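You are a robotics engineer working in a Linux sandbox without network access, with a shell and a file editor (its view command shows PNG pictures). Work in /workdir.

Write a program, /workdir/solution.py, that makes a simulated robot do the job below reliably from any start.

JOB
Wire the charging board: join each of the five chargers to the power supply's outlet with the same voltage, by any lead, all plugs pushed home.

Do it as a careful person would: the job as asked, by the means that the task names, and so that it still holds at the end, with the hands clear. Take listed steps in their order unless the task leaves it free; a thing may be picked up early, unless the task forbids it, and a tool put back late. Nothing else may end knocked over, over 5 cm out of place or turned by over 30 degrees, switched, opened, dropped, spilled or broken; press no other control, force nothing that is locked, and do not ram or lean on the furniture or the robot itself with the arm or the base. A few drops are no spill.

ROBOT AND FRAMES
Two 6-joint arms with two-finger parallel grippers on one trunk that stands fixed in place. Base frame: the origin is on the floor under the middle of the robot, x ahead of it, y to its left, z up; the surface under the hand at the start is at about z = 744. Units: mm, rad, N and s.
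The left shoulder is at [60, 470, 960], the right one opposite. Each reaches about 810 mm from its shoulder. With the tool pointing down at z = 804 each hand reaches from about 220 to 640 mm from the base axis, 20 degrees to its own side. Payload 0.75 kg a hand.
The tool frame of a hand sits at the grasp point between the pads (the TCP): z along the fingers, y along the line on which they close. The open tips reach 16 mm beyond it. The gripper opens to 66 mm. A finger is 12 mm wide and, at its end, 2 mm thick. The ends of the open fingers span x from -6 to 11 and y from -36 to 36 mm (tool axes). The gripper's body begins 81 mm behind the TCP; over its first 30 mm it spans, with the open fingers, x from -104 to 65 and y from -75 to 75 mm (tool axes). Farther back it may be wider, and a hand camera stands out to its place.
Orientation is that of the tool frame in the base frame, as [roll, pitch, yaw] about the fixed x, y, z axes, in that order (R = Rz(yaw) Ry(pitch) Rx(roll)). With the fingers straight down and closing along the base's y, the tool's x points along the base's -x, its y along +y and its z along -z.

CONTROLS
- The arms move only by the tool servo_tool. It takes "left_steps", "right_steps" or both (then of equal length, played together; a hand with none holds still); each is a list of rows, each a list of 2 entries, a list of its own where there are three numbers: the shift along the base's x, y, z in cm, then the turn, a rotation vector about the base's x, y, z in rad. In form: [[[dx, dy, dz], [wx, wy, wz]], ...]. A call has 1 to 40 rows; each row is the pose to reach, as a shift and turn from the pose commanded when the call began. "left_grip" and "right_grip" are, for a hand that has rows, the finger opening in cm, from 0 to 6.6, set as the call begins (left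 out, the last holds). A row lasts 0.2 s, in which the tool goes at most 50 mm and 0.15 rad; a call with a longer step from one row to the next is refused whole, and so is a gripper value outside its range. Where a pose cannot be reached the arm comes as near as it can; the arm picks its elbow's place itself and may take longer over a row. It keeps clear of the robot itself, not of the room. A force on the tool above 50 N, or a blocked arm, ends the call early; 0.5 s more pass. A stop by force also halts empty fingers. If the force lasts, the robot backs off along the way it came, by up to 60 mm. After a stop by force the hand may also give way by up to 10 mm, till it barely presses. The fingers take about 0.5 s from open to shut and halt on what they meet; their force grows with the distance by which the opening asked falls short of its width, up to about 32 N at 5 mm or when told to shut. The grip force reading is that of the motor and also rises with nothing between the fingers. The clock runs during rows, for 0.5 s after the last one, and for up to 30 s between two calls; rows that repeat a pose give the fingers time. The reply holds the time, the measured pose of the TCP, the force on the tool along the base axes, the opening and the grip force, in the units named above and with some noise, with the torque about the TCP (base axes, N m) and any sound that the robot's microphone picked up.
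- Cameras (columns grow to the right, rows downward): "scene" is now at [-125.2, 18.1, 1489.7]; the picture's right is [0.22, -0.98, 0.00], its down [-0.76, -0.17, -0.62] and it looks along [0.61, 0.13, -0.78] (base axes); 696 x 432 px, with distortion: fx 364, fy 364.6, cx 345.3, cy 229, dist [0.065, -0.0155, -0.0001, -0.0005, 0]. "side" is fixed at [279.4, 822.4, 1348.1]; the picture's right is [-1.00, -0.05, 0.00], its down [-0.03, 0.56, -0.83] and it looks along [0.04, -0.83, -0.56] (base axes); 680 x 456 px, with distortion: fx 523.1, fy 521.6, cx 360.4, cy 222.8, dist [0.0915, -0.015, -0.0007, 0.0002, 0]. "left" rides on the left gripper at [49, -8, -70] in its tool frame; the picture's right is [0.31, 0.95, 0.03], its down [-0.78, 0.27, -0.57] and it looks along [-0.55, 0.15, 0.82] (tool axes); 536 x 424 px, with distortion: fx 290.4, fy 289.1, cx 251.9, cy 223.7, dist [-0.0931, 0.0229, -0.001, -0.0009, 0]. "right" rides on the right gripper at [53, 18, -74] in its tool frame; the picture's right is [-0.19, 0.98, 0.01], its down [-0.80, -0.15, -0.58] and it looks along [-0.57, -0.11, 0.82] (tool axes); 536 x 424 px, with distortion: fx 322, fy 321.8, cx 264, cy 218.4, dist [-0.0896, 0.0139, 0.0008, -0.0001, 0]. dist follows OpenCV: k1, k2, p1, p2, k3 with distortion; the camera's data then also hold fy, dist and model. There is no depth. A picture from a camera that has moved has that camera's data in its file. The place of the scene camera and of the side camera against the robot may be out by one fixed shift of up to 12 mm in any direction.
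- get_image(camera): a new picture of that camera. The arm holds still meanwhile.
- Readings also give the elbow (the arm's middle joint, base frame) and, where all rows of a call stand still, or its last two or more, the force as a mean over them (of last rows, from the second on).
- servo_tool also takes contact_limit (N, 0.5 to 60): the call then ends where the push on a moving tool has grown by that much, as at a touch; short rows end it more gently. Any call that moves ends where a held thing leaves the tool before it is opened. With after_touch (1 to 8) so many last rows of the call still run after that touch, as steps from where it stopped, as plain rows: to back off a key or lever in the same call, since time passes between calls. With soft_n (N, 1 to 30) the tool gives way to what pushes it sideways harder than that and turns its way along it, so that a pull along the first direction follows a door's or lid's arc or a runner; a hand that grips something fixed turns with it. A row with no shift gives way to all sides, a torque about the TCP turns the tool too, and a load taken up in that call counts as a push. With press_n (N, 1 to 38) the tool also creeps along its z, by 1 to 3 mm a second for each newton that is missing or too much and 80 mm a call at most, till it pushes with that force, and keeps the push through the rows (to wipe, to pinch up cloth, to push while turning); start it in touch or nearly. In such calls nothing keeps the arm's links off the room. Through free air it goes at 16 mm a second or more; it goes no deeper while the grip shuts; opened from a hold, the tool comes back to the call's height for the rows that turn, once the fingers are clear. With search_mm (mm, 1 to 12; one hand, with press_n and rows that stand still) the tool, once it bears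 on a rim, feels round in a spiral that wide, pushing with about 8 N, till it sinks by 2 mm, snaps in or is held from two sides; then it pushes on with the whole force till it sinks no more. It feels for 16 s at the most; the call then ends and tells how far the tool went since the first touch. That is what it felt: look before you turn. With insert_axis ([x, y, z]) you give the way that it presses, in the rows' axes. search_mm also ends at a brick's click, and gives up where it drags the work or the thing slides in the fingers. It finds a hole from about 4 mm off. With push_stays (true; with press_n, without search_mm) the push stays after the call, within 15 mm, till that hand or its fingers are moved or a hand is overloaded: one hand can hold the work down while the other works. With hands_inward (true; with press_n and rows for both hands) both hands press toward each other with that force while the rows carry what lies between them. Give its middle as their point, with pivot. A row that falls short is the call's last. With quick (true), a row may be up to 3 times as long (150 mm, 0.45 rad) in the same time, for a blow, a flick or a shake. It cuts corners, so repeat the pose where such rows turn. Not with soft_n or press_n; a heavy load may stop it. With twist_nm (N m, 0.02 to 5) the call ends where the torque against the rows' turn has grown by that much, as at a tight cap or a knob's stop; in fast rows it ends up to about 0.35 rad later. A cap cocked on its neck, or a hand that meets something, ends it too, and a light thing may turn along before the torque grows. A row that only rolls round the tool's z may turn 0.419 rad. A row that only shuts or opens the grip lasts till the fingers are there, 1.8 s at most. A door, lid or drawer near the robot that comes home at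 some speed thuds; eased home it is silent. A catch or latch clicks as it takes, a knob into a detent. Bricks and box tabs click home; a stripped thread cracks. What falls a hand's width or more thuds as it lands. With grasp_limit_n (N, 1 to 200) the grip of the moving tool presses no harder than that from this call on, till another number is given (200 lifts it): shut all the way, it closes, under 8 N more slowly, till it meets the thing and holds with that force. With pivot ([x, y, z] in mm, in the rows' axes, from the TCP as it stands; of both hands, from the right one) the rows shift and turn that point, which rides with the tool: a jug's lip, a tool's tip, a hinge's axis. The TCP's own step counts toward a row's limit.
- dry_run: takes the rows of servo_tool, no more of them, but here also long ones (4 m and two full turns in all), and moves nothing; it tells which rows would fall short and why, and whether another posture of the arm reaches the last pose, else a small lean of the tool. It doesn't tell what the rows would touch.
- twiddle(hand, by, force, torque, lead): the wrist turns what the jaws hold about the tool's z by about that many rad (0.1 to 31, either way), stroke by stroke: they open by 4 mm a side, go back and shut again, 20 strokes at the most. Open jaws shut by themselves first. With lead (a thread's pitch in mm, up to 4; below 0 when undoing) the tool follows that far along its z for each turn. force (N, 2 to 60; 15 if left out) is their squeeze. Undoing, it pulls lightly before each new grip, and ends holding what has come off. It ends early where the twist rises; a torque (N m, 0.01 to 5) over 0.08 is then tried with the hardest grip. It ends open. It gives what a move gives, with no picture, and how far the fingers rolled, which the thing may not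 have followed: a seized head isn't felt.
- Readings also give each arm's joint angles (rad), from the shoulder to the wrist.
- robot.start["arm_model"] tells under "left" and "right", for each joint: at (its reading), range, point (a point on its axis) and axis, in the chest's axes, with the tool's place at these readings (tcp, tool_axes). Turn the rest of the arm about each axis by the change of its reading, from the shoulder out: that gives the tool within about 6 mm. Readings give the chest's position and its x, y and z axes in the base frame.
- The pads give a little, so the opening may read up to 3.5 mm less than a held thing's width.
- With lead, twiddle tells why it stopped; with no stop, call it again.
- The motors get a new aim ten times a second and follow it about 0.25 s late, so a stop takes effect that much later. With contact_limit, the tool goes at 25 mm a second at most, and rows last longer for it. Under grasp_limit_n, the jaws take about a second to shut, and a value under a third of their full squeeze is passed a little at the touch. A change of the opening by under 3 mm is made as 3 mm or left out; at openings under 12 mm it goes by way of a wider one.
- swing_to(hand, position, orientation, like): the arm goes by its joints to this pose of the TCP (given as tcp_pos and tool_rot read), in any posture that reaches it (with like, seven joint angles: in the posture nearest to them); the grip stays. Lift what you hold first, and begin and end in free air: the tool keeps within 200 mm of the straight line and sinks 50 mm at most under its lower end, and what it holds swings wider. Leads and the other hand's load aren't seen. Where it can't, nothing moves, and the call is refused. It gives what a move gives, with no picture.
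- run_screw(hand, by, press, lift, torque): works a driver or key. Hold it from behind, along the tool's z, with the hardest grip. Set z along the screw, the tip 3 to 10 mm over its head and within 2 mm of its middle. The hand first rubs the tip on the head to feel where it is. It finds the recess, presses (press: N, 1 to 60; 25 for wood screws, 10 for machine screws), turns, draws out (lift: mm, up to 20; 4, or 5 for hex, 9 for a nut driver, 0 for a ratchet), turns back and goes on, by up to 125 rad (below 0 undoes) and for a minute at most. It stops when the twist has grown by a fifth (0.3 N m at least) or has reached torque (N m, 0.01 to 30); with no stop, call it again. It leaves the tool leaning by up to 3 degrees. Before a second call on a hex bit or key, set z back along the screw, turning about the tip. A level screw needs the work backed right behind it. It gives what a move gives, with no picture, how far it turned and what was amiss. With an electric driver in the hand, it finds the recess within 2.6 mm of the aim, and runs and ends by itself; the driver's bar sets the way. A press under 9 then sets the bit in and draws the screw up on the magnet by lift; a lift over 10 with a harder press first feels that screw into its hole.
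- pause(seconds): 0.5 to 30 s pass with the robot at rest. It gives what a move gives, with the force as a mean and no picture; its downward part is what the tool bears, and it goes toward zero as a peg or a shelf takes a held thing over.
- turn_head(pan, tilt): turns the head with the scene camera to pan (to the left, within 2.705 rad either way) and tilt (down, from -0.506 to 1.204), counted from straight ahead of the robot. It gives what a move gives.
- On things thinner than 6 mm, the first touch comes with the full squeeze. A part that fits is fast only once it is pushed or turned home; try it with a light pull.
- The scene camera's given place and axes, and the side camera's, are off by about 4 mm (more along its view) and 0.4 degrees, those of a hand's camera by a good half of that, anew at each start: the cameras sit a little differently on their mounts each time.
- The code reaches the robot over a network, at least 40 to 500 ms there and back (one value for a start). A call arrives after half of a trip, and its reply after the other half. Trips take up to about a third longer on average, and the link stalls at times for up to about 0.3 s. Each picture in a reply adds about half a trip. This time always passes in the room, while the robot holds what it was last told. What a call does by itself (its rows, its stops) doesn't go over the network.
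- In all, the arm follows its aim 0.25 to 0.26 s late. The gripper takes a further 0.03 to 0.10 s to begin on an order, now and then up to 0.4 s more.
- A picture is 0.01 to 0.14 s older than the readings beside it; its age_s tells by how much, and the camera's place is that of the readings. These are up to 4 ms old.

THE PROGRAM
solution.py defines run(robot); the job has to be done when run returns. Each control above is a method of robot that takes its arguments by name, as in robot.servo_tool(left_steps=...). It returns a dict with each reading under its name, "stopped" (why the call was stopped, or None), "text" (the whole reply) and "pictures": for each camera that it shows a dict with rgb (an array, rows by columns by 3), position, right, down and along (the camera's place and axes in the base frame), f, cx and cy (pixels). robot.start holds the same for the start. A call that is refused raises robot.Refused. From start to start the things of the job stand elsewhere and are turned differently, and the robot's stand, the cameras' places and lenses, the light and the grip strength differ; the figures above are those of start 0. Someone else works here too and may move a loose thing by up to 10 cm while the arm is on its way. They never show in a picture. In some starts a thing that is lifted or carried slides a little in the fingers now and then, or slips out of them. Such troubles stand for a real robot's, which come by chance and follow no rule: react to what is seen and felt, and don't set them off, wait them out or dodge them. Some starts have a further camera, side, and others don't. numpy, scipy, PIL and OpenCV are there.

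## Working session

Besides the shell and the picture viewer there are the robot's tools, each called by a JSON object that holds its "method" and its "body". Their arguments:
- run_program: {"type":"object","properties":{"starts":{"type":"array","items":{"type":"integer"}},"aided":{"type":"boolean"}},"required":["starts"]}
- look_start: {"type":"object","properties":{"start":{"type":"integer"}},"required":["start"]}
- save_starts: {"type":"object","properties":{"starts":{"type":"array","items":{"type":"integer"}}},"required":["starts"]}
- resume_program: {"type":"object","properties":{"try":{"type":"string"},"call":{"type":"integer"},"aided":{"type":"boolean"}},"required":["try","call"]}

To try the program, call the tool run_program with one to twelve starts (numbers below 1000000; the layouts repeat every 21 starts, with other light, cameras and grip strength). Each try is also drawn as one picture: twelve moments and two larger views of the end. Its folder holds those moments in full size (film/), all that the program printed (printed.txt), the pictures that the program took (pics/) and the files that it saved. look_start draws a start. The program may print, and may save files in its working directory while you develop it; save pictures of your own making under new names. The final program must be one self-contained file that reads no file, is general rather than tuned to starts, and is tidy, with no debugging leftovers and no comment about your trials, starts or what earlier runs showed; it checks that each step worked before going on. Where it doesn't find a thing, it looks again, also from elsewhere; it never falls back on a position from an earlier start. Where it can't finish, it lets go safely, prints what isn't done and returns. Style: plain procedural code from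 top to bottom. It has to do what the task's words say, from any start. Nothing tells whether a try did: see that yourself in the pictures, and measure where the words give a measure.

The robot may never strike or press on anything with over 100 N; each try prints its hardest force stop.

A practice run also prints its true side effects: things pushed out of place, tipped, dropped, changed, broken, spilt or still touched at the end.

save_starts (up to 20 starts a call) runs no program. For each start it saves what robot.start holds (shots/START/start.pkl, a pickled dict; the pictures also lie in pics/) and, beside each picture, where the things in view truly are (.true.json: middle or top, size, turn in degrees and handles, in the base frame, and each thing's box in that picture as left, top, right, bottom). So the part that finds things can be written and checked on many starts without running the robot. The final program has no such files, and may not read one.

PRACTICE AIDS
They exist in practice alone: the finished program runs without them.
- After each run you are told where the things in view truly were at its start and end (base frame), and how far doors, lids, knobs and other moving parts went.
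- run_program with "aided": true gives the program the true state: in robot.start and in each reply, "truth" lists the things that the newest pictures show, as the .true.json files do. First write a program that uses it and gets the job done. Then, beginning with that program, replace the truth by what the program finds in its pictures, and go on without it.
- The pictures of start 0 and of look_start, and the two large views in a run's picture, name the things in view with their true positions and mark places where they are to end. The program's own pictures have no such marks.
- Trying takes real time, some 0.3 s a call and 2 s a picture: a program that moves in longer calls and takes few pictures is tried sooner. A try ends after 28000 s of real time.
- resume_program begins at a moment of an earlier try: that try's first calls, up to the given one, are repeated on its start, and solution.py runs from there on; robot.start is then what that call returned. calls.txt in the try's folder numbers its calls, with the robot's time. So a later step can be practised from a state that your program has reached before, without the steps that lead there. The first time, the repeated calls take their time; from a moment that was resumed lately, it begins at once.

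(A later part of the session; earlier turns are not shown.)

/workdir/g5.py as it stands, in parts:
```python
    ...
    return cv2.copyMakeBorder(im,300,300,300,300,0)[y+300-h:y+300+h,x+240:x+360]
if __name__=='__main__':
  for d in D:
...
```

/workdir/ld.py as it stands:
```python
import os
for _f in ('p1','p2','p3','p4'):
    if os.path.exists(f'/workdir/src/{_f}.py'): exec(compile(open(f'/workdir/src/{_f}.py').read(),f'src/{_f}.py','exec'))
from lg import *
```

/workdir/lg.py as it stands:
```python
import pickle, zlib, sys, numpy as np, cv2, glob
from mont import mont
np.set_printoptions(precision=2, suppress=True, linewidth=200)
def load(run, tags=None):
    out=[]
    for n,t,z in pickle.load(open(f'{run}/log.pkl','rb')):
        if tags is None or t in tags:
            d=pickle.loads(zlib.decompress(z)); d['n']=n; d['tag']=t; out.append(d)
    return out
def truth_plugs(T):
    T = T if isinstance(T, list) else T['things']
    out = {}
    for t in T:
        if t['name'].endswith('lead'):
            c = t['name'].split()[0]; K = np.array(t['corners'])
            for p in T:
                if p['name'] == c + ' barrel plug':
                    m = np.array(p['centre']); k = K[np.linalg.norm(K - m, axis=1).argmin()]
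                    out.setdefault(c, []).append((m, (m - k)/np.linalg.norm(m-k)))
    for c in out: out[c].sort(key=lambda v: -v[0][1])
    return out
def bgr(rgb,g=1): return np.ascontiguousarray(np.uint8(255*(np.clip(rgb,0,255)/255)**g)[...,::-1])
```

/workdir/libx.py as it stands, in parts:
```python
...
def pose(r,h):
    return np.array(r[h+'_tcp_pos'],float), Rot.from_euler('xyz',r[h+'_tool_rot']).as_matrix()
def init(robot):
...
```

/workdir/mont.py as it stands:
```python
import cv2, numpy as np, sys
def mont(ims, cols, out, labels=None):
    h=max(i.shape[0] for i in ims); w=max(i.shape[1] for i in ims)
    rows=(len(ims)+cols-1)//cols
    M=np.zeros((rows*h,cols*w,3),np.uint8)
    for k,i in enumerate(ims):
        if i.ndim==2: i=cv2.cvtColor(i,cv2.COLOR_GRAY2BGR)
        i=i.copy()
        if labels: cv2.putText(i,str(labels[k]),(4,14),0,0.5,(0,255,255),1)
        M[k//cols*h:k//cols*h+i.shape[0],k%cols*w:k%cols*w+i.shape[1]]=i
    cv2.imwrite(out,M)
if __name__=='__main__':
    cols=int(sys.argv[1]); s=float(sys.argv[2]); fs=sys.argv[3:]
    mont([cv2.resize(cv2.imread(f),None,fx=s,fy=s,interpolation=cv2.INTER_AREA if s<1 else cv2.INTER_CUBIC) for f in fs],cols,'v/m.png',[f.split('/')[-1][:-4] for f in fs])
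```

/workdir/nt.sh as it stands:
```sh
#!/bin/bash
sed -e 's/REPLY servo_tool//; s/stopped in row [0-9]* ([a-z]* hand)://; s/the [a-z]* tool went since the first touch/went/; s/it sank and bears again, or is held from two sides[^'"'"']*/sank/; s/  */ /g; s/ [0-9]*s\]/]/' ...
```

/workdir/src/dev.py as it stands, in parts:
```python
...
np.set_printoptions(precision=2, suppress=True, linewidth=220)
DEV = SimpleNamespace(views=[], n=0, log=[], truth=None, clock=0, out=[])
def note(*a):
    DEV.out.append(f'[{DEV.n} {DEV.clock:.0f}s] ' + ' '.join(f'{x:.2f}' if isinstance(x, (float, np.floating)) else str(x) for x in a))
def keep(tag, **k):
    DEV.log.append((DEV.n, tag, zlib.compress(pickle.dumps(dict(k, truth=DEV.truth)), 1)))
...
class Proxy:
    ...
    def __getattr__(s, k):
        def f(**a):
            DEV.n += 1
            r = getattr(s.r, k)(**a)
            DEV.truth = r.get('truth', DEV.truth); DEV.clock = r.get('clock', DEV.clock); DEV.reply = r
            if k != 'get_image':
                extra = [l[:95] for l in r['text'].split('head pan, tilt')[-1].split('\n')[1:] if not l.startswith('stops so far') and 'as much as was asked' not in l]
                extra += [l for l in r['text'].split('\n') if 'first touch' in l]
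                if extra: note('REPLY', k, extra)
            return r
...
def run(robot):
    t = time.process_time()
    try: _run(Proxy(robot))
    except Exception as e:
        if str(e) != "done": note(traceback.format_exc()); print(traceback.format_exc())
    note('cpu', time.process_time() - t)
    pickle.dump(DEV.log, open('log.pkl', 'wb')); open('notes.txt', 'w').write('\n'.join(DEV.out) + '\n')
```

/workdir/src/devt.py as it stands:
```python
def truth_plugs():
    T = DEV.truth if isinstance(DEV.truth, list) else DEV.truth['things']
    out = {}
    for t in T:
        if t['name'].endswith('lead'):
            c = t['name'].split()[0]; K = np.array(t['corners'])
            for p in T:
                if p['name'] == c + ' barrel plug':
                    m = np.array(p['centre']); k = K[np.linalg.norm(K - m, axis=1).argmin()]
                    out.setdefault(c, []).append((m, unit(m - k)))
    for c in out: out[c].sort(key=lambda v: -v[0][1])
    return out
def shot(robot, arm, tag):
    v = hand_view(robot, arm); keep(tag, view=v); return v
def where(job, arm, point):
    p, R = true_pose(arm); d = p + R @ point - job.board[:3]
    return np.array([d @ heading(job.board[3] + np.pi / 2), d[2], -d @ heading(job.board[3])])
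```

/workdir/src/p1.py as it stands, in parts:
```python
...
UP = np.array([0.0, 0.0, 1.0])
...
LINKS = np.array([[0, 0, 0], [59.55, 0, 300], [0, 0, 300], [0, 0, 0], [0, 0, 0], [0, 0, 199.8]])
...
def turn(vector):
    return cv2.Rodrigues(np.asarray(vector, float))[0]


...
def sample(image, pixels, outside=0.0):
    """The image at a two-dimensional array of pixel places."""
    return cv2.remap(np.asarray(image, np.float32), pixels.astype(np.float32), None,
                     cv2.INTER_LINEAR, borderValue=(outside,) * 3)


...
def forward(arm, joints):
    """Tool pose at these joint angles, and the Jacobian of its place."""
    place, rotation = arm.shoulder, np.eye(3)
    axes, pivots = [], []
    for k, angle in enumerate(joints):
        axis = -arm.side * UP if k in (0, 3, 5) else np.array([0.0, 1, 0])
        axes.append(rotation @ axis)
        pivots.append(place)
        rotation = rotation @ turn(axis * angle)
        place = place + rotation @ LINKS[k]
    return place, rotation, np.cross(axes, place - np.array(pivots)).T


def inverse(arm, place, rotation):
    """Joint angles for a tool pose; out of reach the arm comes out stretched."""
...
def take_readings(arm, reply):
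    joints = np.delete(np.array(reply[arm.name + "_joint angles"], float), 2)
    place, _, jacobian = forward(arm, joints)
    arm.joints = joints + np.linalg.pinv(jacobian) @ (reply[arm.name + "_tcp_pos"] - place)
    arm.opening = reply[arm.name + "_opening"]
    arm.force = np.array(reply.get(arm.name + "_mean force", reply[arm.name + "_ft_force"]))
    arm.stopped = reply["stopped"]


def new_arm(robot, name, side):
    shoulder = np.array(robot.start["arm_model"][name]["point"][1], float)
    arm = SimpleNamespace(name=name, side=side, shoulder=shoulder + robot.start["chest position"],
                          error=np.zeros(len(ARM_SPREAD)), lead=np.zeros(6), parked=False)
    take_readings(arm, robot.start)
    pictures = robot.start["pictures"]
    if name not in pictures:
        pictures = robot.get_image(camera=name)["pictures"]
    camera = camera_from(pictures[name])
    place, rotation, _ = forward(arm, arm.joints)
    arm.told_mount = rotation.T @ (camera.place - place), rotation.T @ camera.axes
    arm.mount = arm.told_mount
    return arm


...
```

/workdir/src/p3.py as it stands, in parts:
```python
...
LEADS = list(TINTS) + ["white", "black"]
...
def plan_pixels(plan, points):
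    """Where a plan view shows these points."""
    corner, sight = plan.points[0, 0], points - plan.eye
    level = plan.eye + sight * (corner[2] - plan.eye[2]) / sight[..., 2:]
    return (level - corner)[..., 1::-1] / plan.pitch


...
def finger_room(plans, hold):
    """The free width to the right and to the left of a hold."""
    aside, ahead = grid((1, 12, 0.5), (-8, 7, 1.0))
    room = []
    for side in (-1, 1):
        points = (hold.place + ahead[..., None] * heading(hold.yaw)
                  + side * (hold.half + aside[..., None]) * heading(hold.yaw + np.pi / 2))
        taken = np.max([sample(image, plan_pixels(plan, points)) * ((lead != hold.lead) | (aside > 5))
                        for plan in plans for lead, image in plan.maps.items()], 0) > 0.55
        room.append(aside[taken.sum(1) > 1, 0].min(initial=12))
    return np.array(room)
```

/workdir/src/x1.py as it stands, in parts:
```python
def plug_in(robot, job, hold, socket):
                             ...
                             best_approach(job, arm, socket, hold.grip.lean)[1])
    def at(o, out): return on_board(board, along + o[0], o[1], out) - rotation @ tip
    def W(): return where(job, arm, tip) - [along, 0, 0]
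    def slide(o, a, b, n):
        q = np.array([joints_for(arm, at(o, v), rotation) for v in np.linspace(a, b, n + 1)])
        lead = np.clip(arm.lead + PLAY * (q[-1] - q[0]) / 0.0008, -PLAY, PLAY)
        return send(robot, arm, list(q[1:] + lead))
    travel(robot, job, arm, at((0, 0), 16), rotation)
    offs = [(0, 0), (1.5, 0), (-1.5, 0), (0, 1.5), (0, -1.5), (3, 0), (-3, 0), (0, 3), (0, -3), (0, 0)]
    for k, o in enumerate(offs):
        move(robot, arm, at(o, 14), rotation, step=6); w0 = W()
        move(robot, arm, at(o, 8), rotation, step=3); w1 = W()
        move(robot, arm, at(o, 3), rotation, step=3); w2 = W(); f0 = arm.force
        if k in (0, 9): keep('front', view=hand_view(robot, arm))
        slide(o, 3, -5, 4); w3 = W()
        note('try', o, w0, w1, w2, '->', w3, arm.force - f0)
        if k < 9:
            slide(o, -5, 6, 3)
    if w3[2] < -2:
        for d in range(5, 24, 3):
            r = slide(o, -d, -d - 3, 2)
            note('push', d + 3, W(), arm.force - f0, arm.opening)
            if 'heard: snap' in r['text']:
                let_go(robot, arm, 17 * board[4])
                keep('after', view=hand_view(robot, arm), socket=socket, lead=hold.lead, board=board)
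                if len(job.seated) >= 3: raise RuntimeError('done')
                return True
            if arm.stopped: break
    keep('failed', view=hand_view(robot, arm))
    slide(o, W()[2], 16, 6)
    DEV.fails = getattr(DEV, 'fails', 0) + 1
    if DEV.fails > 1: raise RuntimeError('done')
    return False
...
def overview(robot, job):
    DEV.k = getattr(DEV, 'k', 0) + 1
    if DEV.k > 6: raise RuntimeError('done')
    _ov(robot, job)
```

View /workdir/v/m.png

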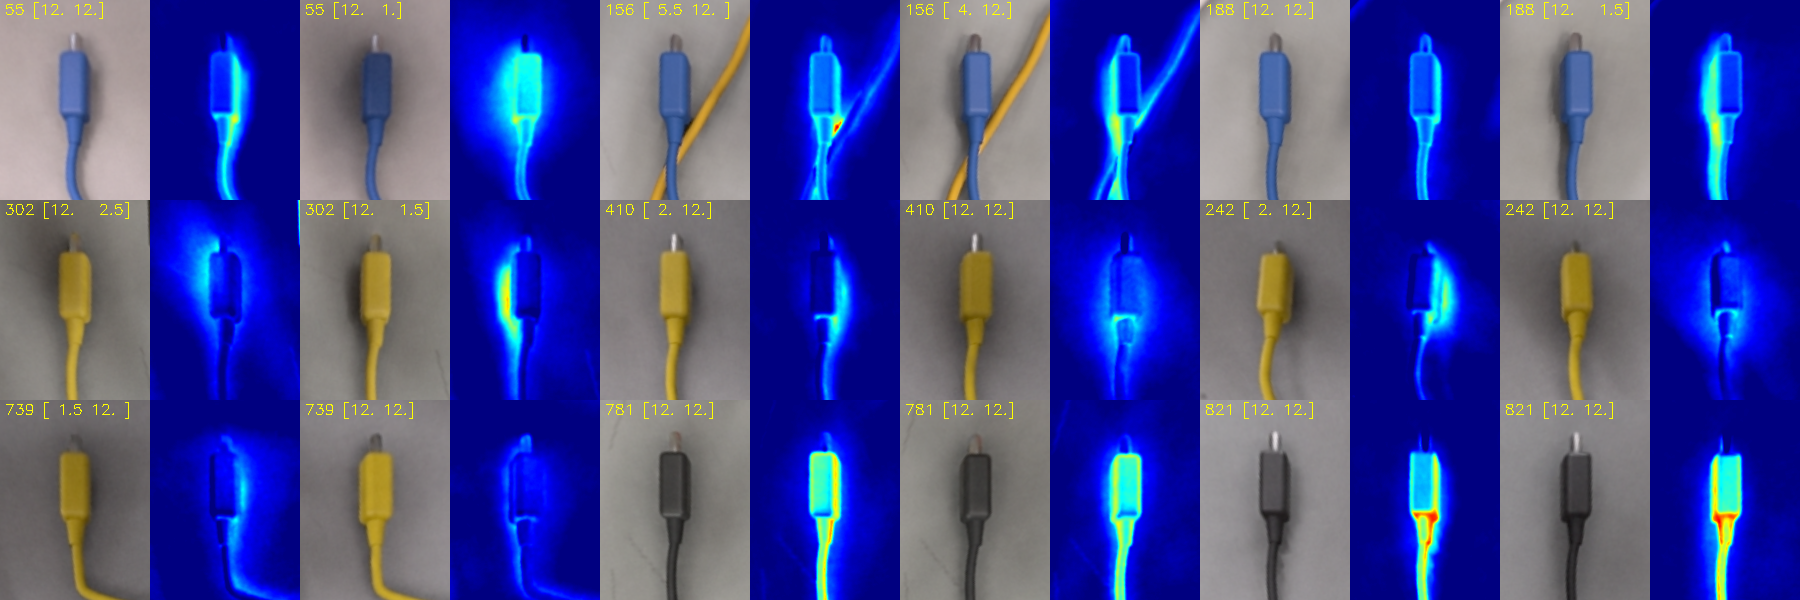

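```bash
cd /workdir && python3 - <<'E'
import re
s=open('src/p3.py').read()
old=s[s.index("        taken = np.max([sample(image, plan_pixels"):s.index("    return np.array(room)")]
new='''        taken = np.zeros(aside.shape, bool)
        for lead in LEADS:
            seen = [sample(plan.maps[lead], plan_pixels(plan, points)) > 0.55 for plan in plans]
            # A shadow looks like the black lead, but not from both sides.
            taken |= (np.all if lead == "black" else np.any)(seen, 0) & ((lead != hold.lead) | (aside > 5))
        room.append(aside[taken.sum(1) > 1, 0].min(initial=12))
'''
open('src/p3.py','w').write(s.replace(old,new))
s=open('src/dev.py').read()
s=s.replace("            if k != 'get_image':","""            if k == 'servo_tool':
                h = 'left' if 'left_steps' in a else 'right'
                DEV.moves.append(dict(n=DEV.n, h=h, rows=np.array(a[h + '_steps']), opts=[o for o in a if not o.endswith('steps')], stopped=r['stopped'], **{o[len(h) + 1:]: v for o, v in r.items() if o.startswith(h + '_')}))
            if k != 'get_image':""").replace("DEV = SimpleNamespace(","DEV = SimpleNamespace(moves=[], ").replace("    note('cpu'","    keep('moves', moves=DEV.moves, start={k: v for k, v in robot.start.items() if k not in ('pictures', 'truth')})\n    note('cpu'")
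open('src/dev.py','w').write(s)
s=open('src/x1.py').read()
s=s.replace("if w3[2] < -2:","if w3[2] < -0.8:").replace("offs = [(0, 0), (1.5, 0), (-1.5, 0), (0, 1.5), (0, -1.5), (3, 0), (-3, 0), (0, 3), (0, -3), (0, 0)]","offs = [(0, 1), (0, 1), (0, 1)]").replace("k in (0, 9)","k == 0").replace("k < 9","k < 2").replace("len(job.seated) >= 3","len(job.seated) >= 9").replace("DEV.k > 6","DEV.k > 12")
open('src/x1.py','w').write(s)
E
./mk.sh src/p1.py src/p2.py src/p3.py src/p4.py src/x1.py src/devt.py src/dev.py
```

```text
(no output)
```

{"method": "run_program", "body": {"starts": [3,4,7], "aided": true}}

```text
start 3: the program ran to its end; ended at 214 s after 142 calls; force stops 0; side effects: dc yellow lead a is still touched; picture: runs/014_start3/film.png
truly, at the start (base frame, mm): black lead middle [346.0, -74.0, 753.0]; black barrel plug middle [266.0, 119.0, 755.0], turned 142.0 degrees; black barrel plug middle [434.0, -261.0, 754.0], turned -103.0 degrees; red lead middle [305.0, 60.0, 751.0]; red barrel plug middle [284.0, 279.0, 754.0], turned -159.0 degrees; red barrel plug middle [316.0, -159.0, 754.0], turned 6.0 degrees; white lead middle [341.0, -24.0, 751.0]; white barrel plug middle [348.0, 196.0, 754.0], turned -149.0 degrees; white barrel plug middle [334.0, -243.0, 754.0], turned 2.0 degrees; blue lead middle [447.0, -47.0, 751.0]; blue barrel plug middle [390.0, 165.0, 754.0], turned -105.0 degrees; blue barrel plug middle [504.0, -259.0, 754.0], turned 15.0 degrees; yellow lead middle [409.0, 63.0, 752.0]; yellow barrel plug middle [416.0, 280.0, 754.0], turned -16.0 degrees; yellow barrel plug middle [416.0, -150.0, 754.0], turned -4.0 degrees; insert box middle [340.0, -323.0, 769.0], turned -41.0 degrees
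truly, at the end (base frame, mm): black lead middle [347.0, -74.0, 753.0]; black barrel plug middle [269.0, 124.0, 755.0], turned 136.0 degrees; black barrel plug middle [434.0, -266.0, 754.0], turned -81.0 degrees; red lead middle [305.0, 60.0, 751.0]; red barrel plug middle [284.0, 279.0, 754.0], turned -162.0 degrees; red barrel plug middle [316.0, -159.0, 754.0], turned 32.0 degrees; white lead middle [341.0, -24.0, 751.0]; white barrel plug middle [348.0, 196.0, 754.0], turned -40.0 degrees; white barrel plug middle [334.0, -243.0, 754.0], turned 15.0 degrees; blue lead middle [447.0, -47.0, 751.0]; blue barrel plug middle [390.0, 165.0, 754.0], turned -161.0 degrees; blue barrel plug middle [504.0, -259.0, 754.0], turned 24.0 degrees; yellow lead middle [383.0, 125.0, 757.0]; yellow barrel plug middle [471.0, 275.0, 786.0], turned -179.0 degrees; yellow barrel plug middle [422.0, -77.0, 754.0], turned -84.0 degrees; keyhole plate middle [450.0, 480.0, 782.0], turned -177.0 degrees

start 4: the program ran to its end; ended at 728 s after 424 calls; force stops 0; side effects: dc white lead a is still touched; picture: runs/014_start4/film.png
truly, at the start (base frame, mm): black lead middle [293.0, 54.0, 742.0]; black barrel plug middle [262.0, 262.0, 745.0], turned 165.0 degrees; black barrel plug middle [283.0, -161.0, 745.0], turned -121.0 degrees; red lead middle [333.0, 105.0, 742.0]; red barrel plug middle [360.0, 309.0, 745.0], turned 125.0 degrees; red barrel plug middle [356.0, -104.0, 745.0], turned -44.0 degrees; white lead middle [413.0, 3.0, 742.0]; white barrel plug middle [368.0, 214.0, 745.0], turned 165.0 degrees; white barrel plug middle [405.0, -203.0, 745.0], turned -45.0 degrees; blue lead middle [453.0, 146.0, 742.0]; blue barrel plug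 middle [420.0, 358.0, 745.0], turned 68.0 degrees; blue barrel plug middle [495.0, -68.0, 745.0], turned 101.0 degrees; yellow lead middle [436.0, 55.0, 743.0]; yellow barrel plug middle [409.0, 266.0, 745.0], turned -173.0 degrees; yellow barrel plug middle [466.0, -153.0, 745.0], turned -174.0 degrees; insert box middle [327.0, -298.0, 762.0], turned -72.0 degrees
truly, at the end (base frame, mm): black lead middle [293.0, 54.0, 742.0]; black barrel plug middle [262.0, 262.0, 745.0], turned 165.0 degrees; black barrel plug middle [283.0, -161.0, 745.0], turned -121.0 degrees; red lead middle [331.0, 103.0, 742.0]; red barrel plug middle [360.0, 310.0, 745.0], turned 141.0 degrees; red barrel plug middle [352.0, -109.0, 745.0], turned -40.0 degrees; white lead middle [421.0, -79.0, 755.0]; white barrel plug middle [487.0, 53.0, 771.0], turned 85.0 degrees; white barrel plug middle [537.0, -206.0, 774.0], turned 36.0 degrees; blue lead middle [429.0, 167.0, 770.0]; blue barrel plug middle [480.0, 340.0, 773.0], turned -84.0 degrees; blue barrel plug middle [507.0, 92.0, 773.0], turned -75.0 degrees; yellow lead middle [425.0, -11.0, 755.0]; yellow barrel plug middle [503.0, 128.0, 773.0], turned -71.0 degrees; yellow barrel plug middle [530.0, -132.0, 773.0], turned 113.0 degrees; left case latch middle [594.0, -507.0, 966.0], turned to 85.0 degrees (shut 0.0, open 85.0)
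truly, parts that move: left case latch turns from 0 (shut) to 85 (open) degrees: 85 at the start, 85 to 85 on the way, 85 at the end

start 7: the program ran to its end; ended at 881 s after 568 calls; force stops 0; side effects: none; picture: runs/014_start7/film.png
truly, at the start (base frame, mm): black lead middle [330.0, 81.0, 750.0]; black barrel plug middle [290.0, 296.0, 753.0], turned 145.0 degrees; black barrel plug middle [325.0, -137.0, 753.0], turned -64.0 degrees; red lead middle [412.0, 91.0, 749.0]; red barrel plug middle [413.0, 311.0, 753.0], turned -145.0 degrees; red barrel plug middle [410.0, -130.0, 753.0], turned 58.0 degrees; white lead middle [371.0, -20.0, 749.0]; white barrel plug middle [381.0, 200.0, 753.0], turned 150.0 degrees; white barrel plug middle [363.0, -240.0, 753.0], turned -44.0 degrees; blue lead middle [440.0, -35.0, 749.0]; blue barrel plug middle [425.0, 183.0, 753.0], turned 161.0 degrees; blue barrel plug middle [413.0, -247.0, 753.0], turned -34.0 degrees; yellow lead middle [463.0, 34.0, 750.0]; yellow barrel plug middle [442.0, 251.0, 753.0], turned 94.0 degrees; yellow barrel plug middle [484.0, -183.0, 753.0], turned -45.0 degrees; insert box middle [345.0, -342.0, 768.0], turned -84.0 degrees
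truly, at the end (base frame, mm): black lead middle [416.0, 79.0, 767.0]; black barrel plug middle [510.0, 208.0, 783.0], turned -75.0 degrees; black barrel plug middle [524.0, -31.0, 783.0], turned -73.0 degrees; red lead middle [429.0, -50.0, 763.0]; red barrel plug middle [517.0, 87.0, 783.0], turned -62.0 degrees; red barrel plug middle [532.0, -176.0, 783.0], turned 110.0 degrees; white lead middle [390.0, -1.0, 758.0]; white barrel plug middle [396.0, 192.0, 753.0], turned -100.0 degrees; white barrel plug middle [527.0, -102.0, 783.0], turned 13.0 degrees; blue lead middle [432.0, -126.0, 763.0]; blue barrel plug middle [521.0, 8.0, 783.0], turned -85.0 degrees; blue barrel plug middle [535.0, -251.0, 782.0], turned 126.0 degrees; yellow lead middle [420.0, 146.0, 768.0]; yellow barrel plug middle [505.0, 297.0, 782.0], turned -168.0 degrees; yellow barrel plug middle [519.0, 48.0, 783.0], turned 91.0 degrees; insert box middle [494.0, -325.0, 768.0], turned -128.0 degrees
truly, parts that move: left case latch turns from 0 (shut) to 85 (open) degrees: 85 at the start, 85 to 85 on the way, 85 at the end
```

```bash
cd /workdir && for r in 3 4 7; do echo == $r; ./nt.sh runs/014_start$r 150 | grep -v "fit 0.[5-9]\|SEATED\|heard" | awk '/ try /{t=$0; n++; if(n%3!=0) next} / push /{p=$0; next} {if(p)print p; p=""; print}'; done
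```

```text
== 3
[47] board [524.01 30.03 783.42 0.06 1.02] shift [-6.14 0.57 0. ] [7, 9, 4, 4, 8, 10, 11, 10, 4, 8, 8, 5, 6, 4, 9, 11, 8, 4]
[48] ---- PLUG yellow to 0 [255.73 -29.98 93.83] yaw 1.75 score 0.75
[55] hold left direct True behind 1 room [12. 12.] lean 0.40 roll 0.00 flip 0 merit -0.02
[61] closed 10.20 [ 3.58 0. 13.53] lateral 0.41 [-7.43 4.18 8.51]
[82] try (0, 1) [-0.16 0.88 12.69] [-0.11 0.76 9.8 ] [0.18 0.37 3.38] -> [ 0.33 0.09 -2.46] [-4.1 1. 1.2]
[89] push 26 [ 0.41 -4.73 -8.15] [-26.7 8.5 15. ] 10.50
[91] lay at [265. -29.98 145. ] 0
[101] ---- PLUG yellow to 0 [264.65 -29.98 141.37] yaw 1.40 score 0.81
[108] hold left direct True behind 1 room [12. 12.] lean 0.40 roll 0.00 flip 0 merit -0.02
[113] closed 10.50 [ 3.39 -0. 13.11] lateral -2.88 [-5.41 1.25 11.76]
[133] try (0, 1) [-0.29 0.8 12.49] [0.13 1.13 9.04] [0.6 0.98 3.28] -> [ 0.14 0.25 -2.72] [-5.7 0. 3.3]
[140] push 26 [ 0.18 -5.7 -7.74] [-28.1 7.7 16.3] 10.50
[142] cpu 21.57
== 4
[47] board [522.3 89.53 773.06 0.1 0.99] shift [ -1.69 -10.6 0. ] [9, 9, 4, 4, 4, 8, 11, 10, 3, 11, 7, 5, 7, 7, 12, 11, 8]
[48] ---- PLUG blue to 0 [272.87 -29.28 72.69] yaw 2.09 score 0.99
[55] hold left direct True behind 1 room [12. 12.] lean 0.40 roll 0.00 flip 0 merit -0.27
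[61] closed 10.00 [ 2.67 0. 13.1 ] lateral 0.86 [-4.69 1.61 5.7 ]
[81] try (0, 1) [-0.78 1.39 11.88] [ 0.06 -0.12 11.03] [1.11 0.97 2.35] -> [-0.13 0.29 -2.16] [-3.5 -2.9 2. ]
[86] push 20 [-0.26 -1.17 -9.9 ] [-19.3 1.8 12.6] 10.00
[93] ---- PLUG blue to 4 [-91.89 -29.28 42.66] yaw -1.05 score 0.96
[100] hold left direct True behind -1.50 room [ 4.5 12. ] lean 0.40 roll 0.15 flip 0 merit -0.45
[109] closed 0.00 [11.51 -0. 22.13] lateral -1.41 [ 1.21 -1.44 0.02]
[115] ---- PLUG yellow to 8 [-243.35 -29.28 75.82] yaw -1.40 score 0.90
[122] hold right direct True behind 1 room [12. 12.] lean 0.40 roll 0.00 flip 0 merit -0.22
[128] closed 10.40 [ 3.11 -0. 13.56] lateral -3.81 [-0.14 -0.46 3.1 ]
[149] try (0, 1) [-0.93 -1.83 11.74] [-0.32 -0.83 10.59] [1.29 5.62 3.17] -> [-0.42 1.48 -1.49] [-7.4 -3.9 4.8]
[152] push 14 [-0.63 0.45 -7.02] [-13.5 -7.7 7.6] 10.00
[159] ---- PLUG yellow to 3 [125. -29.28 101.48] yaw 1.40 score 0.92
[166] hold left direct True behind 1 room [12. 12.] lean 0.40 roll 0.00 flip 0 merit 0.00
[171] closed 10.00 [ 4.19 -0. 12.55] lateral -0.23 [-1.42 0.97 0.35]
[191] try (0, 1) [ 0.8 -0.68 11.92] [0.4 1.48 9.37] [-0.24 1.8 3.83] -> [ 0.08 0.42 -2.86] [-1.6 2.3 2. ]
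[196] push 20 [ -0.16 0.04 -10.04] [-11.4 7.7 9.6] 10.00
[203] ---- PLUG blue to 4 [-80.58 -29.28 95.8 ] yaw -0.87 score 1.00
[210] hold left direct True behind 1 room [ 3.5 12. ] lean 0.40 roll 0.00 flip 0 merit 0.00
[219] closed 10.00 [ 4.72 -0. 16.4 ] lateral -0.48 [ 0.03 -0.23 0.83]
[222] lay at [-50. -29.28 55. ] 0
[231] ---- PLUG blue to 4 [-52.69 -29.28 52.83] yaw -0.87 score 1.01
[238] hold left direct True behind 1 room [12. 12.] lean 0.40 roll 0.00 flip 0 merit -0.04
[245] closed 10.00 [ 3.55 -0. 12.62] lateral -1.09 [-1.76 1.44 3.34]
[265] try (0, 1) [ 2.27 -0.64 12.28] [-0.46 3.58 8.45] [-0.91 0.88 3.54] -> [ 0.07 1.52 -1.94] [-5.9 4.8 5.2]
[272] push 26 [-1.25 -0.99 -5.69] [-26.2 17.3 15.2] 10.40
[274] lay at [-65. -29.28 70. ] 0
[284] ---- PLUG blue to 4 [-65.44 -29.28 66.16] yaw -0.87 score 0.99
[291] hold left direct True behind 1 room [12. 12.] lean 0.40 roll -0.00 flip 0 merit 0.00
[298] closed 10.00 [ 3.75 -0. 11.66] lateral -1.87 [0.33 0.16 2.65]
[318] try (0, 1) [ 1.2 -2.5 12.05] [ 1.03 -1.13 10.71] [-2.32 5.3 3.01] -> [ 0.26 0.56 -2.01] [-4.5 3.5 1.4]
[323] push 20 [-0.21 0.01 -9.04] [-16.5 10.6 7.6] 10.00
[330] ---- PLUG white to 9 [-289.55 -29.28 136.69] yaw -1.75 score 0.77
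[339] hold right direct True behind 1 room [12. 12.] lean 0.40 roll 0.00 flip 0 merit 0.00
[346] closed 10.00 [ 4.79 0. 13.7 ] lateral 0.40 [-3.43 -2.61 1.28]
[367] try (0, 1) [-1.67 -1.7 12.92] [0.68 3.1 8.95] [-0.06 1.63 3.41] -> [-0.45 -0.83 -1.31] [-5.2 -1.2 4.7]
[371] push 17 [-0.83 -2. -7.28] [-18.5 -8.3 11.6] 10.00
[378] ---- PLUG white to 5 [ 68.67 -29.28 121.15] yaw 1.57 score 0.54
[385] hold left direct True behind -1.50 room [12. 4.] lean 0.40 roll 0.00 flip 0 merit -0.06
[394] closed 10.40 [ 4.94 -0. 12.16] lateral -1.56 [-1.63 -0.2 5.5 ]
[415] try (0, 1) [ 1.04 -1.9 9.76] [0.63 0.48 9.61] [-0.42 5.03 4.99] -> [-1.48 -0.39 -2.34] [-2.2 0.9 0.6]
[422] push 26 [-14.52 -7.92 -2.01] [-12.7 4.2 2.1] 10.00
[424] cpu 36.71
== 7
[47] board [532.9 49.4 784.81 0.05 1.06] shift [0.42 1.34 0. ] [10, 9, 4, 4, 8, 10, 12, 6, 7, 8, 6, 4, 5, 5, 8, 12, 8, 5]
[48] ---- PLUG yellow to 0 [207.13 -31.35 80.47] yaw 1.57 score 1.19
[55] hold left direct True behind 1 room [12. 12.] lean 0.40 roll 0.00 flip 0 merit -0.04
[64] closed 10.70 [ 2.57 0. 13.27] lateral 3.11 [-4.15 2.36 2.92]
[85] try (0, 1) [ 1.46 0.36 11.38] [0.61 1.95 9.67] [-0.96 0.41 3.97] -> [ 0.52 -0.74 -1.63] [-3.9 2.3 1.8]
[89] push 17 [ 0.73 -0.77 -9.22] [-14.4 3.3 10.2] 10.70
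[96] ---- PLUG yellow to 4 [-103.61 -31.35 75.36] yaw -1.57 score 1.14
[103] hold left direct False behind 54 room [ 9.5 12. ] lean 0.40 roll 0.00 flip 0 merit -0.00
[111] closed 2.60 [-45.25 -0. 33.71] lateral -0.52 [-2.92 3.78 4.38]
[114] lay at [-50. -31.35 55. ] 0.50
[123] ---- PLUG yellow to 4 [-51. -31.35 48.46] yaw -0.87 score 1.18
[130] hold left direct True behind 1 room [12. 12.] lean 0.40 roll 0.00 flip 0 merit -0.14
[136] closed 10.70 [ 3.63 -0. 10.12] lateral -0.03 [-7.96 7.63 2.66]
[156] try (0, 1) [-1.09 -2.97 14.06] [0.48 1.07 9.18] [-0.4 4.26 1.97] -> [-1.63 -0.34 0.52] [-2.9 1.3 0.3]
[158] lay at [ 10. -31.35 55. ] 0
[168] ---- PLUG yellow to 4 [ 1.15 -31.35 49.63] yaw -0.70 score 1.19
[175] hold left direct True behind 1 room [12. 12.] lean 0.40 roll -0.00 flip 0 merit -0.23
[185] closed 10.70 [ 3.13 0. 14.02] lateral 1.60 [-3.52 2.9 0.79]
[206] try (0, 1) [ 0.04 -3.48 12.28] [-0.34 1.97 7.55] [-0.45 4.25 4.01] -> [ 0.75 -0.93 -3.58] [-2.8 1.6 1.6]
[212] push 23 [ 0.85 -1.52 -11.55] [-17.7 13.7 10. ] 10.70
[219] ---- PLUG red to 8 [-174.67 -31.35 131.31] yaw -1.57 score 1.26
[226] hold right direct True behind 1 room [12. 12.] lean 0.40 roll 0.00 flip 0 merit -0.04
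[235] closed 10.70 [ 4.68 -0. 13.1 ] lateral -1.31 [1.5 1.24 3.99]
[255] try (0, 1) [-2.12 -2.07 11.25] [ 0.69 -0.55 11.37] [0.41 4.97 3.34] -> [ 0.74 -0.18 -2.77] [-5.3 -1.9 3.2]
[259] push 17 [ 0.7 -0.45 -10.14] [-15.7 -8.7 10. ] 10.70
[266] ---- PLUG red to 3 [119. -31.35 117.32] yaw 1.22 score 1.29
[273] hold left direct True behind 1 room [ 8.5 12. ] lean 0.40 roll 0.00 flip 0 merit 0.00
[279] closed 10.70 [ 3.71 0. 12.73] lateral 0.91 [ 2.79 -3.22 6.47]
[300] try (0, 1) [ 0.3 -3.21 13.19] [ 0.44 0.2 10.06] [0.1 6.15 1.85] -> [ 0.66 -0.83 -3.07] [-4.2 3.3 1.8]
[305] push 20 [ 0.92 -1.35 -10.98] [-17.6 10.8 9.6] 10.70
[312] ---- PLUG blue to 9 [-292.71 -31.35 133.74] yaw -1.92 score 1.22
[319] hold right direct True behind 1 room [12. 12.] lean 0.40 roll 0.00 flip 0 merit -0.11
[326] closed 10.70 [ 2.25 -0. 13.31] lateral -1.44 [-2.55 -1.24 5.95]
[347] try (0, 1) [-2.46 -2.19 12.56] [-0.32 2.21 8.99] [1.75 3.97 2.72] -> [ 0.62 -0.29 -2.9 ] [-4.3 -1.4 4.1]
[351] push 17 [ 0.78 -0.58 -9.27] [-16.6 -5.9 11.8] 10.70
[358] ---- PLUG blue to 5 [ 52.66 -31.35 112.92] yaw 1.57 score 1.03
[365] hold left direct True behind 1 room [12. 9.] lean 0.40 roll 0.00 flip 0 merit -0.39
[370] closed 10.70 [ 5.36 -0. 18.09] lateral -0.19 [ 1.97 -3.02 0.38]
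[373] lay at [-35. -31.35 235. ] -0.50
[382] ---- PLUG blue to 5 [-24.58 -31.35 239.31] yaw 1.40 score 1.25
[389] hold right direct True behind 1 room [12. 12.] lean 0.40 roll -0.00 flip 0 merit -0.20
[397] closed 10.70 [ 5.72 -0. 13.73] lateral -0.70 [-2.32 -3.11 3.03]
[417] try (0, 1) [-3.48 -3.19 14.75] [3.78 5.52 8.91] [-0.77 1.02 1.05] -> [ 0.94 0.39 -1.93] [-0.8 -0.6 0.3]
[422] push 20 [ 1.34 -2. -9.23] [-14.7 -13.8 8.2] 10.70
[429] ---- PLUG black to 1 [259.33 -31.35 229.85] yaw 1.75 score 1.17
[437] hold left direct True behind 1 room [12. 12.] lean 0.40 roll -0.00 flip 0 merit -0.03
[445] closed 10.80 [ 3.07 0. 14.33] lateral 2.93 [-2.82 2.43 6.99]
[465] try (0, 1) [-0.58 1.11 10.94] [-0.85 2.37 10.17] [-0.21 0.52 3.27] -> [ 0.47 -1.54 -2.13] [-3. 1.7 0.3]
[470] push 20 [ 0.62 -2.11 -9.91] [-16.6 8.4 8.6] 10.70
[477] ---- PLUG black to 6 [-186.08 -31.35 216.06] yaw -1.75 score 1.10
[486] hold right direct True behind 1 room [12. 12.] lean 0.40 roll -0.15 flip 0 merit -0.34
[493] closed 10.80 [ 3.29 -0. 14.9 ] lateral -1.18 [2.88 2.63 8.17]
[514] try (0, 1) [-1.28 -2.5 12.68] [-0.17 2.3 9.48] [2.29 4.33 2.41] -> [ 1.15 -1.39 -1.87] [-3. -1.6 -0.4]
[519] push 20 [ 1.2 -2.18 -10.44] [-16.9 -11.7 8.3] 10.70
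[526] ---- PLUG white to 7 [-284.11 -31.35 181.34] yaw -1.57 score 0.41
[533] hold right direct True behind 1 room [12. 12.] lean 0.40 roll 0.00 flip 0 merit 0.00
[539] closed 10.70 [ 4.17 0. 13.12] lateral 0.76 [ 0.11 -0.26 0.17]
[559] try (0, 1) [-1.52 -2.11 11.54] [-0.81 -1.25 10.86] [2.75 5.09 1.2 ] -> [ 0.57 -0.44 -1.66] [-2.9 -0.4 -0.9]
[564] push 20 [ 0.54 -0.89 -9.41] [-13.8 -9.6 7.2] 10.70
[568] cpu 43.59
```

```bash
cd /workdir && cat > h3.py <<'E'
from ld import *
import matplotlib; matplotlib.use('Agg'); import matplotlib.pyplot as plt
def fullJ(arm,q):
    place, rotation = arm.shoulder, np.eye(3); axes=[];piv=[]
    for k,a in enumerate(q):
        ax=-arm.side*UP if k in (0,3,5) else np.array([0.,1,0]); axes.append(rotation@ax); piv.append(place); rotation=rotation@turn(ax*a); place=place+rotation@LINKS[k]
    return np.vstack([np.cross(axes,place-np.array(piv)).T/1000,np.array(axes).T]),np.array(piv),place
def series(run,h):
    d=load(run,['moves'])[0]; st=d['start']
    arm=SimpleNamespace(name=h,side=1 if h=='left' else -1,shoulder=np.array(st['arm_model'][h]['point'][1])+st['chest position'])
    P=np.array(st[h+'_tcp_pos'],float); R=Rotation.from_euler('xyz',st[h+'_tool_rot']).as_matrix(); out=[]
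    for m in d['moves']:
        if m['h']!=h: continue
        q=np.delete(np.array(m['joint angles'],float),2); p,_,J=forward(arm,q); q=q+np.linalg.pinv(J)@(m['tcp_pos']-p)
        if m['stopped']: P,R,_=forward(arm,q)
        else: P=P+10*m['rows'][-1,0]; R=turn(m['rows'][-1,1])@R
        J,piv,p=fullJ(arm,q); tau=-J.T@np.r_[m.get('mean force',m['ft_force']),m['torque']]
        out.append(dict(n=m['n'],q=q,c=inverse(arm,P,R),tau=tau,stop=bool(m['stopped']),piv=piv,p=p,F=np.array(m['ft_force']),P=P,R=R,opening=m['opening']))
    return arm,out
if __name__=='__main__':
  fig,ax=plt.subplots(4,6,figsize=(19,11))
  for r,(run,h) in enumerate((('runs/014_start7','left'),('runs/014_start7','right'),('runs/014_start4','left'),('runs/014_start3','left'))):
    arm,S=series(run,h)
    dd=[];dt=[]
    for a,b in zip(S,S[1:]):
        if b['stop'] or a['stop'] or abs(b['c']-a['c']).max()>.08: continue
        dd.append((b['c']-b['q'])-(a['c']-a['q'])); dt.append(b['tau']-a['tau'])
    dd=np.array(dd);dt=np.array(dt)
    print(run,h,(dd*dt).sum(0)/(dd*dd).sum(0))
    for j in range(6): ax[r,j].plot(dd[:,j],dt[:,j],'.')
  plt.tight_layout(); plt.savefig('v/m.png',dpi=80)
E
python3 h3.py
```

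```text
Traceback (most recent call last):
  File "/workdir/h3.py", line 2, in <module>
    import matplotlib; matplotlib.use('Agg'); import matplotlib.pyplot as plt
    ^^^^^^^^^^^^^^^^^
ModuleNotFoundError: No module named 'matplotlib'
```

View /workdir/v/m.png

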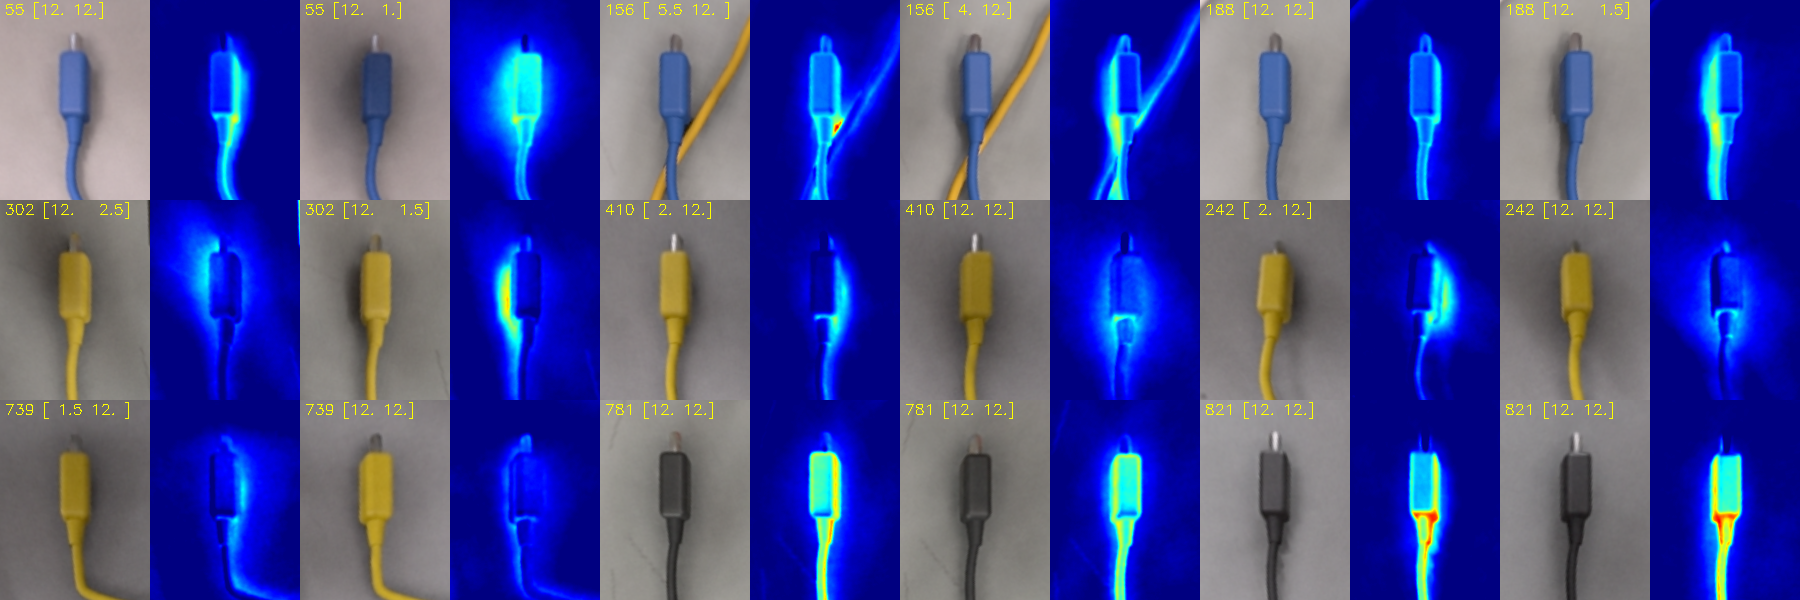

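```bash
cd /workdir && cat >> mont.py <<'E'
def plot(x,y,c=None,sz=(290,220),xl=None,yl=None):
    x=np.asarray(x,float);y=np.asarray(y,float); im=np.full((sz[1],sz[0],3),255,np.uint8)
    xl=xl or (x.min(),x.max()); yl=yl or (y.min(),y.max())
    X=lambda v:int(10+(v-xl[0])/(xl[1]-xl[0]+1e-12)*(sz[0]-20)); Y=lambda v:int(sz[1]-16-(v-yl[0])/(yl[1]-yl[0]+1e-12)*(sz[1]-26))
    cv2.line(im,(X(0),0),(X(0),sz[1]),(200,200,200)); cv2.line(im,(0,Y(0)),(sz[0],Y(0)),(200,200,200))
    pal=[(200,0,0),(0,0,220),(0,160,0),(0,140,220),(120,120,120)]
    for k,(a,b) in enumerate(zip(x,y)): cv2.circle(im,(X(a),Y(b)),2,pal[0 if c is None else int(c[k])],-1)
    cv2.putText(im,f'x {xl[0]:.3g}..{xl[1]:.3g} y {yl[0]:.3g}..{yl[1]:.3g}',(3,sz[1]-3),0,.38,(0,0,0)); im[:,-1]=0; im[-1]=0
    return im
E
python3 - <<'E'
s=open('/workdir/h3.py').read()
s=s.replace("import matplotlib; matplotlib.use('Agg'); import matplotlib.pyplot as plt","from mont import plot").replace("fig,ax=plt.subplots(4,6,figsize=(19,11))","ims=[]").replace("ax[r,j].plot(dd[:,j],dt[:,j],'.')","ims.append(plot(dd[:,j],dt[:,j]))").replace("plt.tight_layout(); plt.savefig('v/m.png',dpi=80)","mont(ims,6,'v/m.png')")
open('/workdir/h3.py','w').write(s)
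E
python3 h3.py
```

```text
runs/014_start7 left [ 11.06  37.2  185.93  -8.01  62.59   4.59]
runs/014_start7 right [ 25.56  33.04 179.31  -5.99  26.14   5.5 ]
runs/014_start4 left [  7.36  28.66 196.25  -1.02  31.91   5.09]
runs/014_start3 left [ 29.18  68.37 181.13   3.67  30.27   3.85]
```

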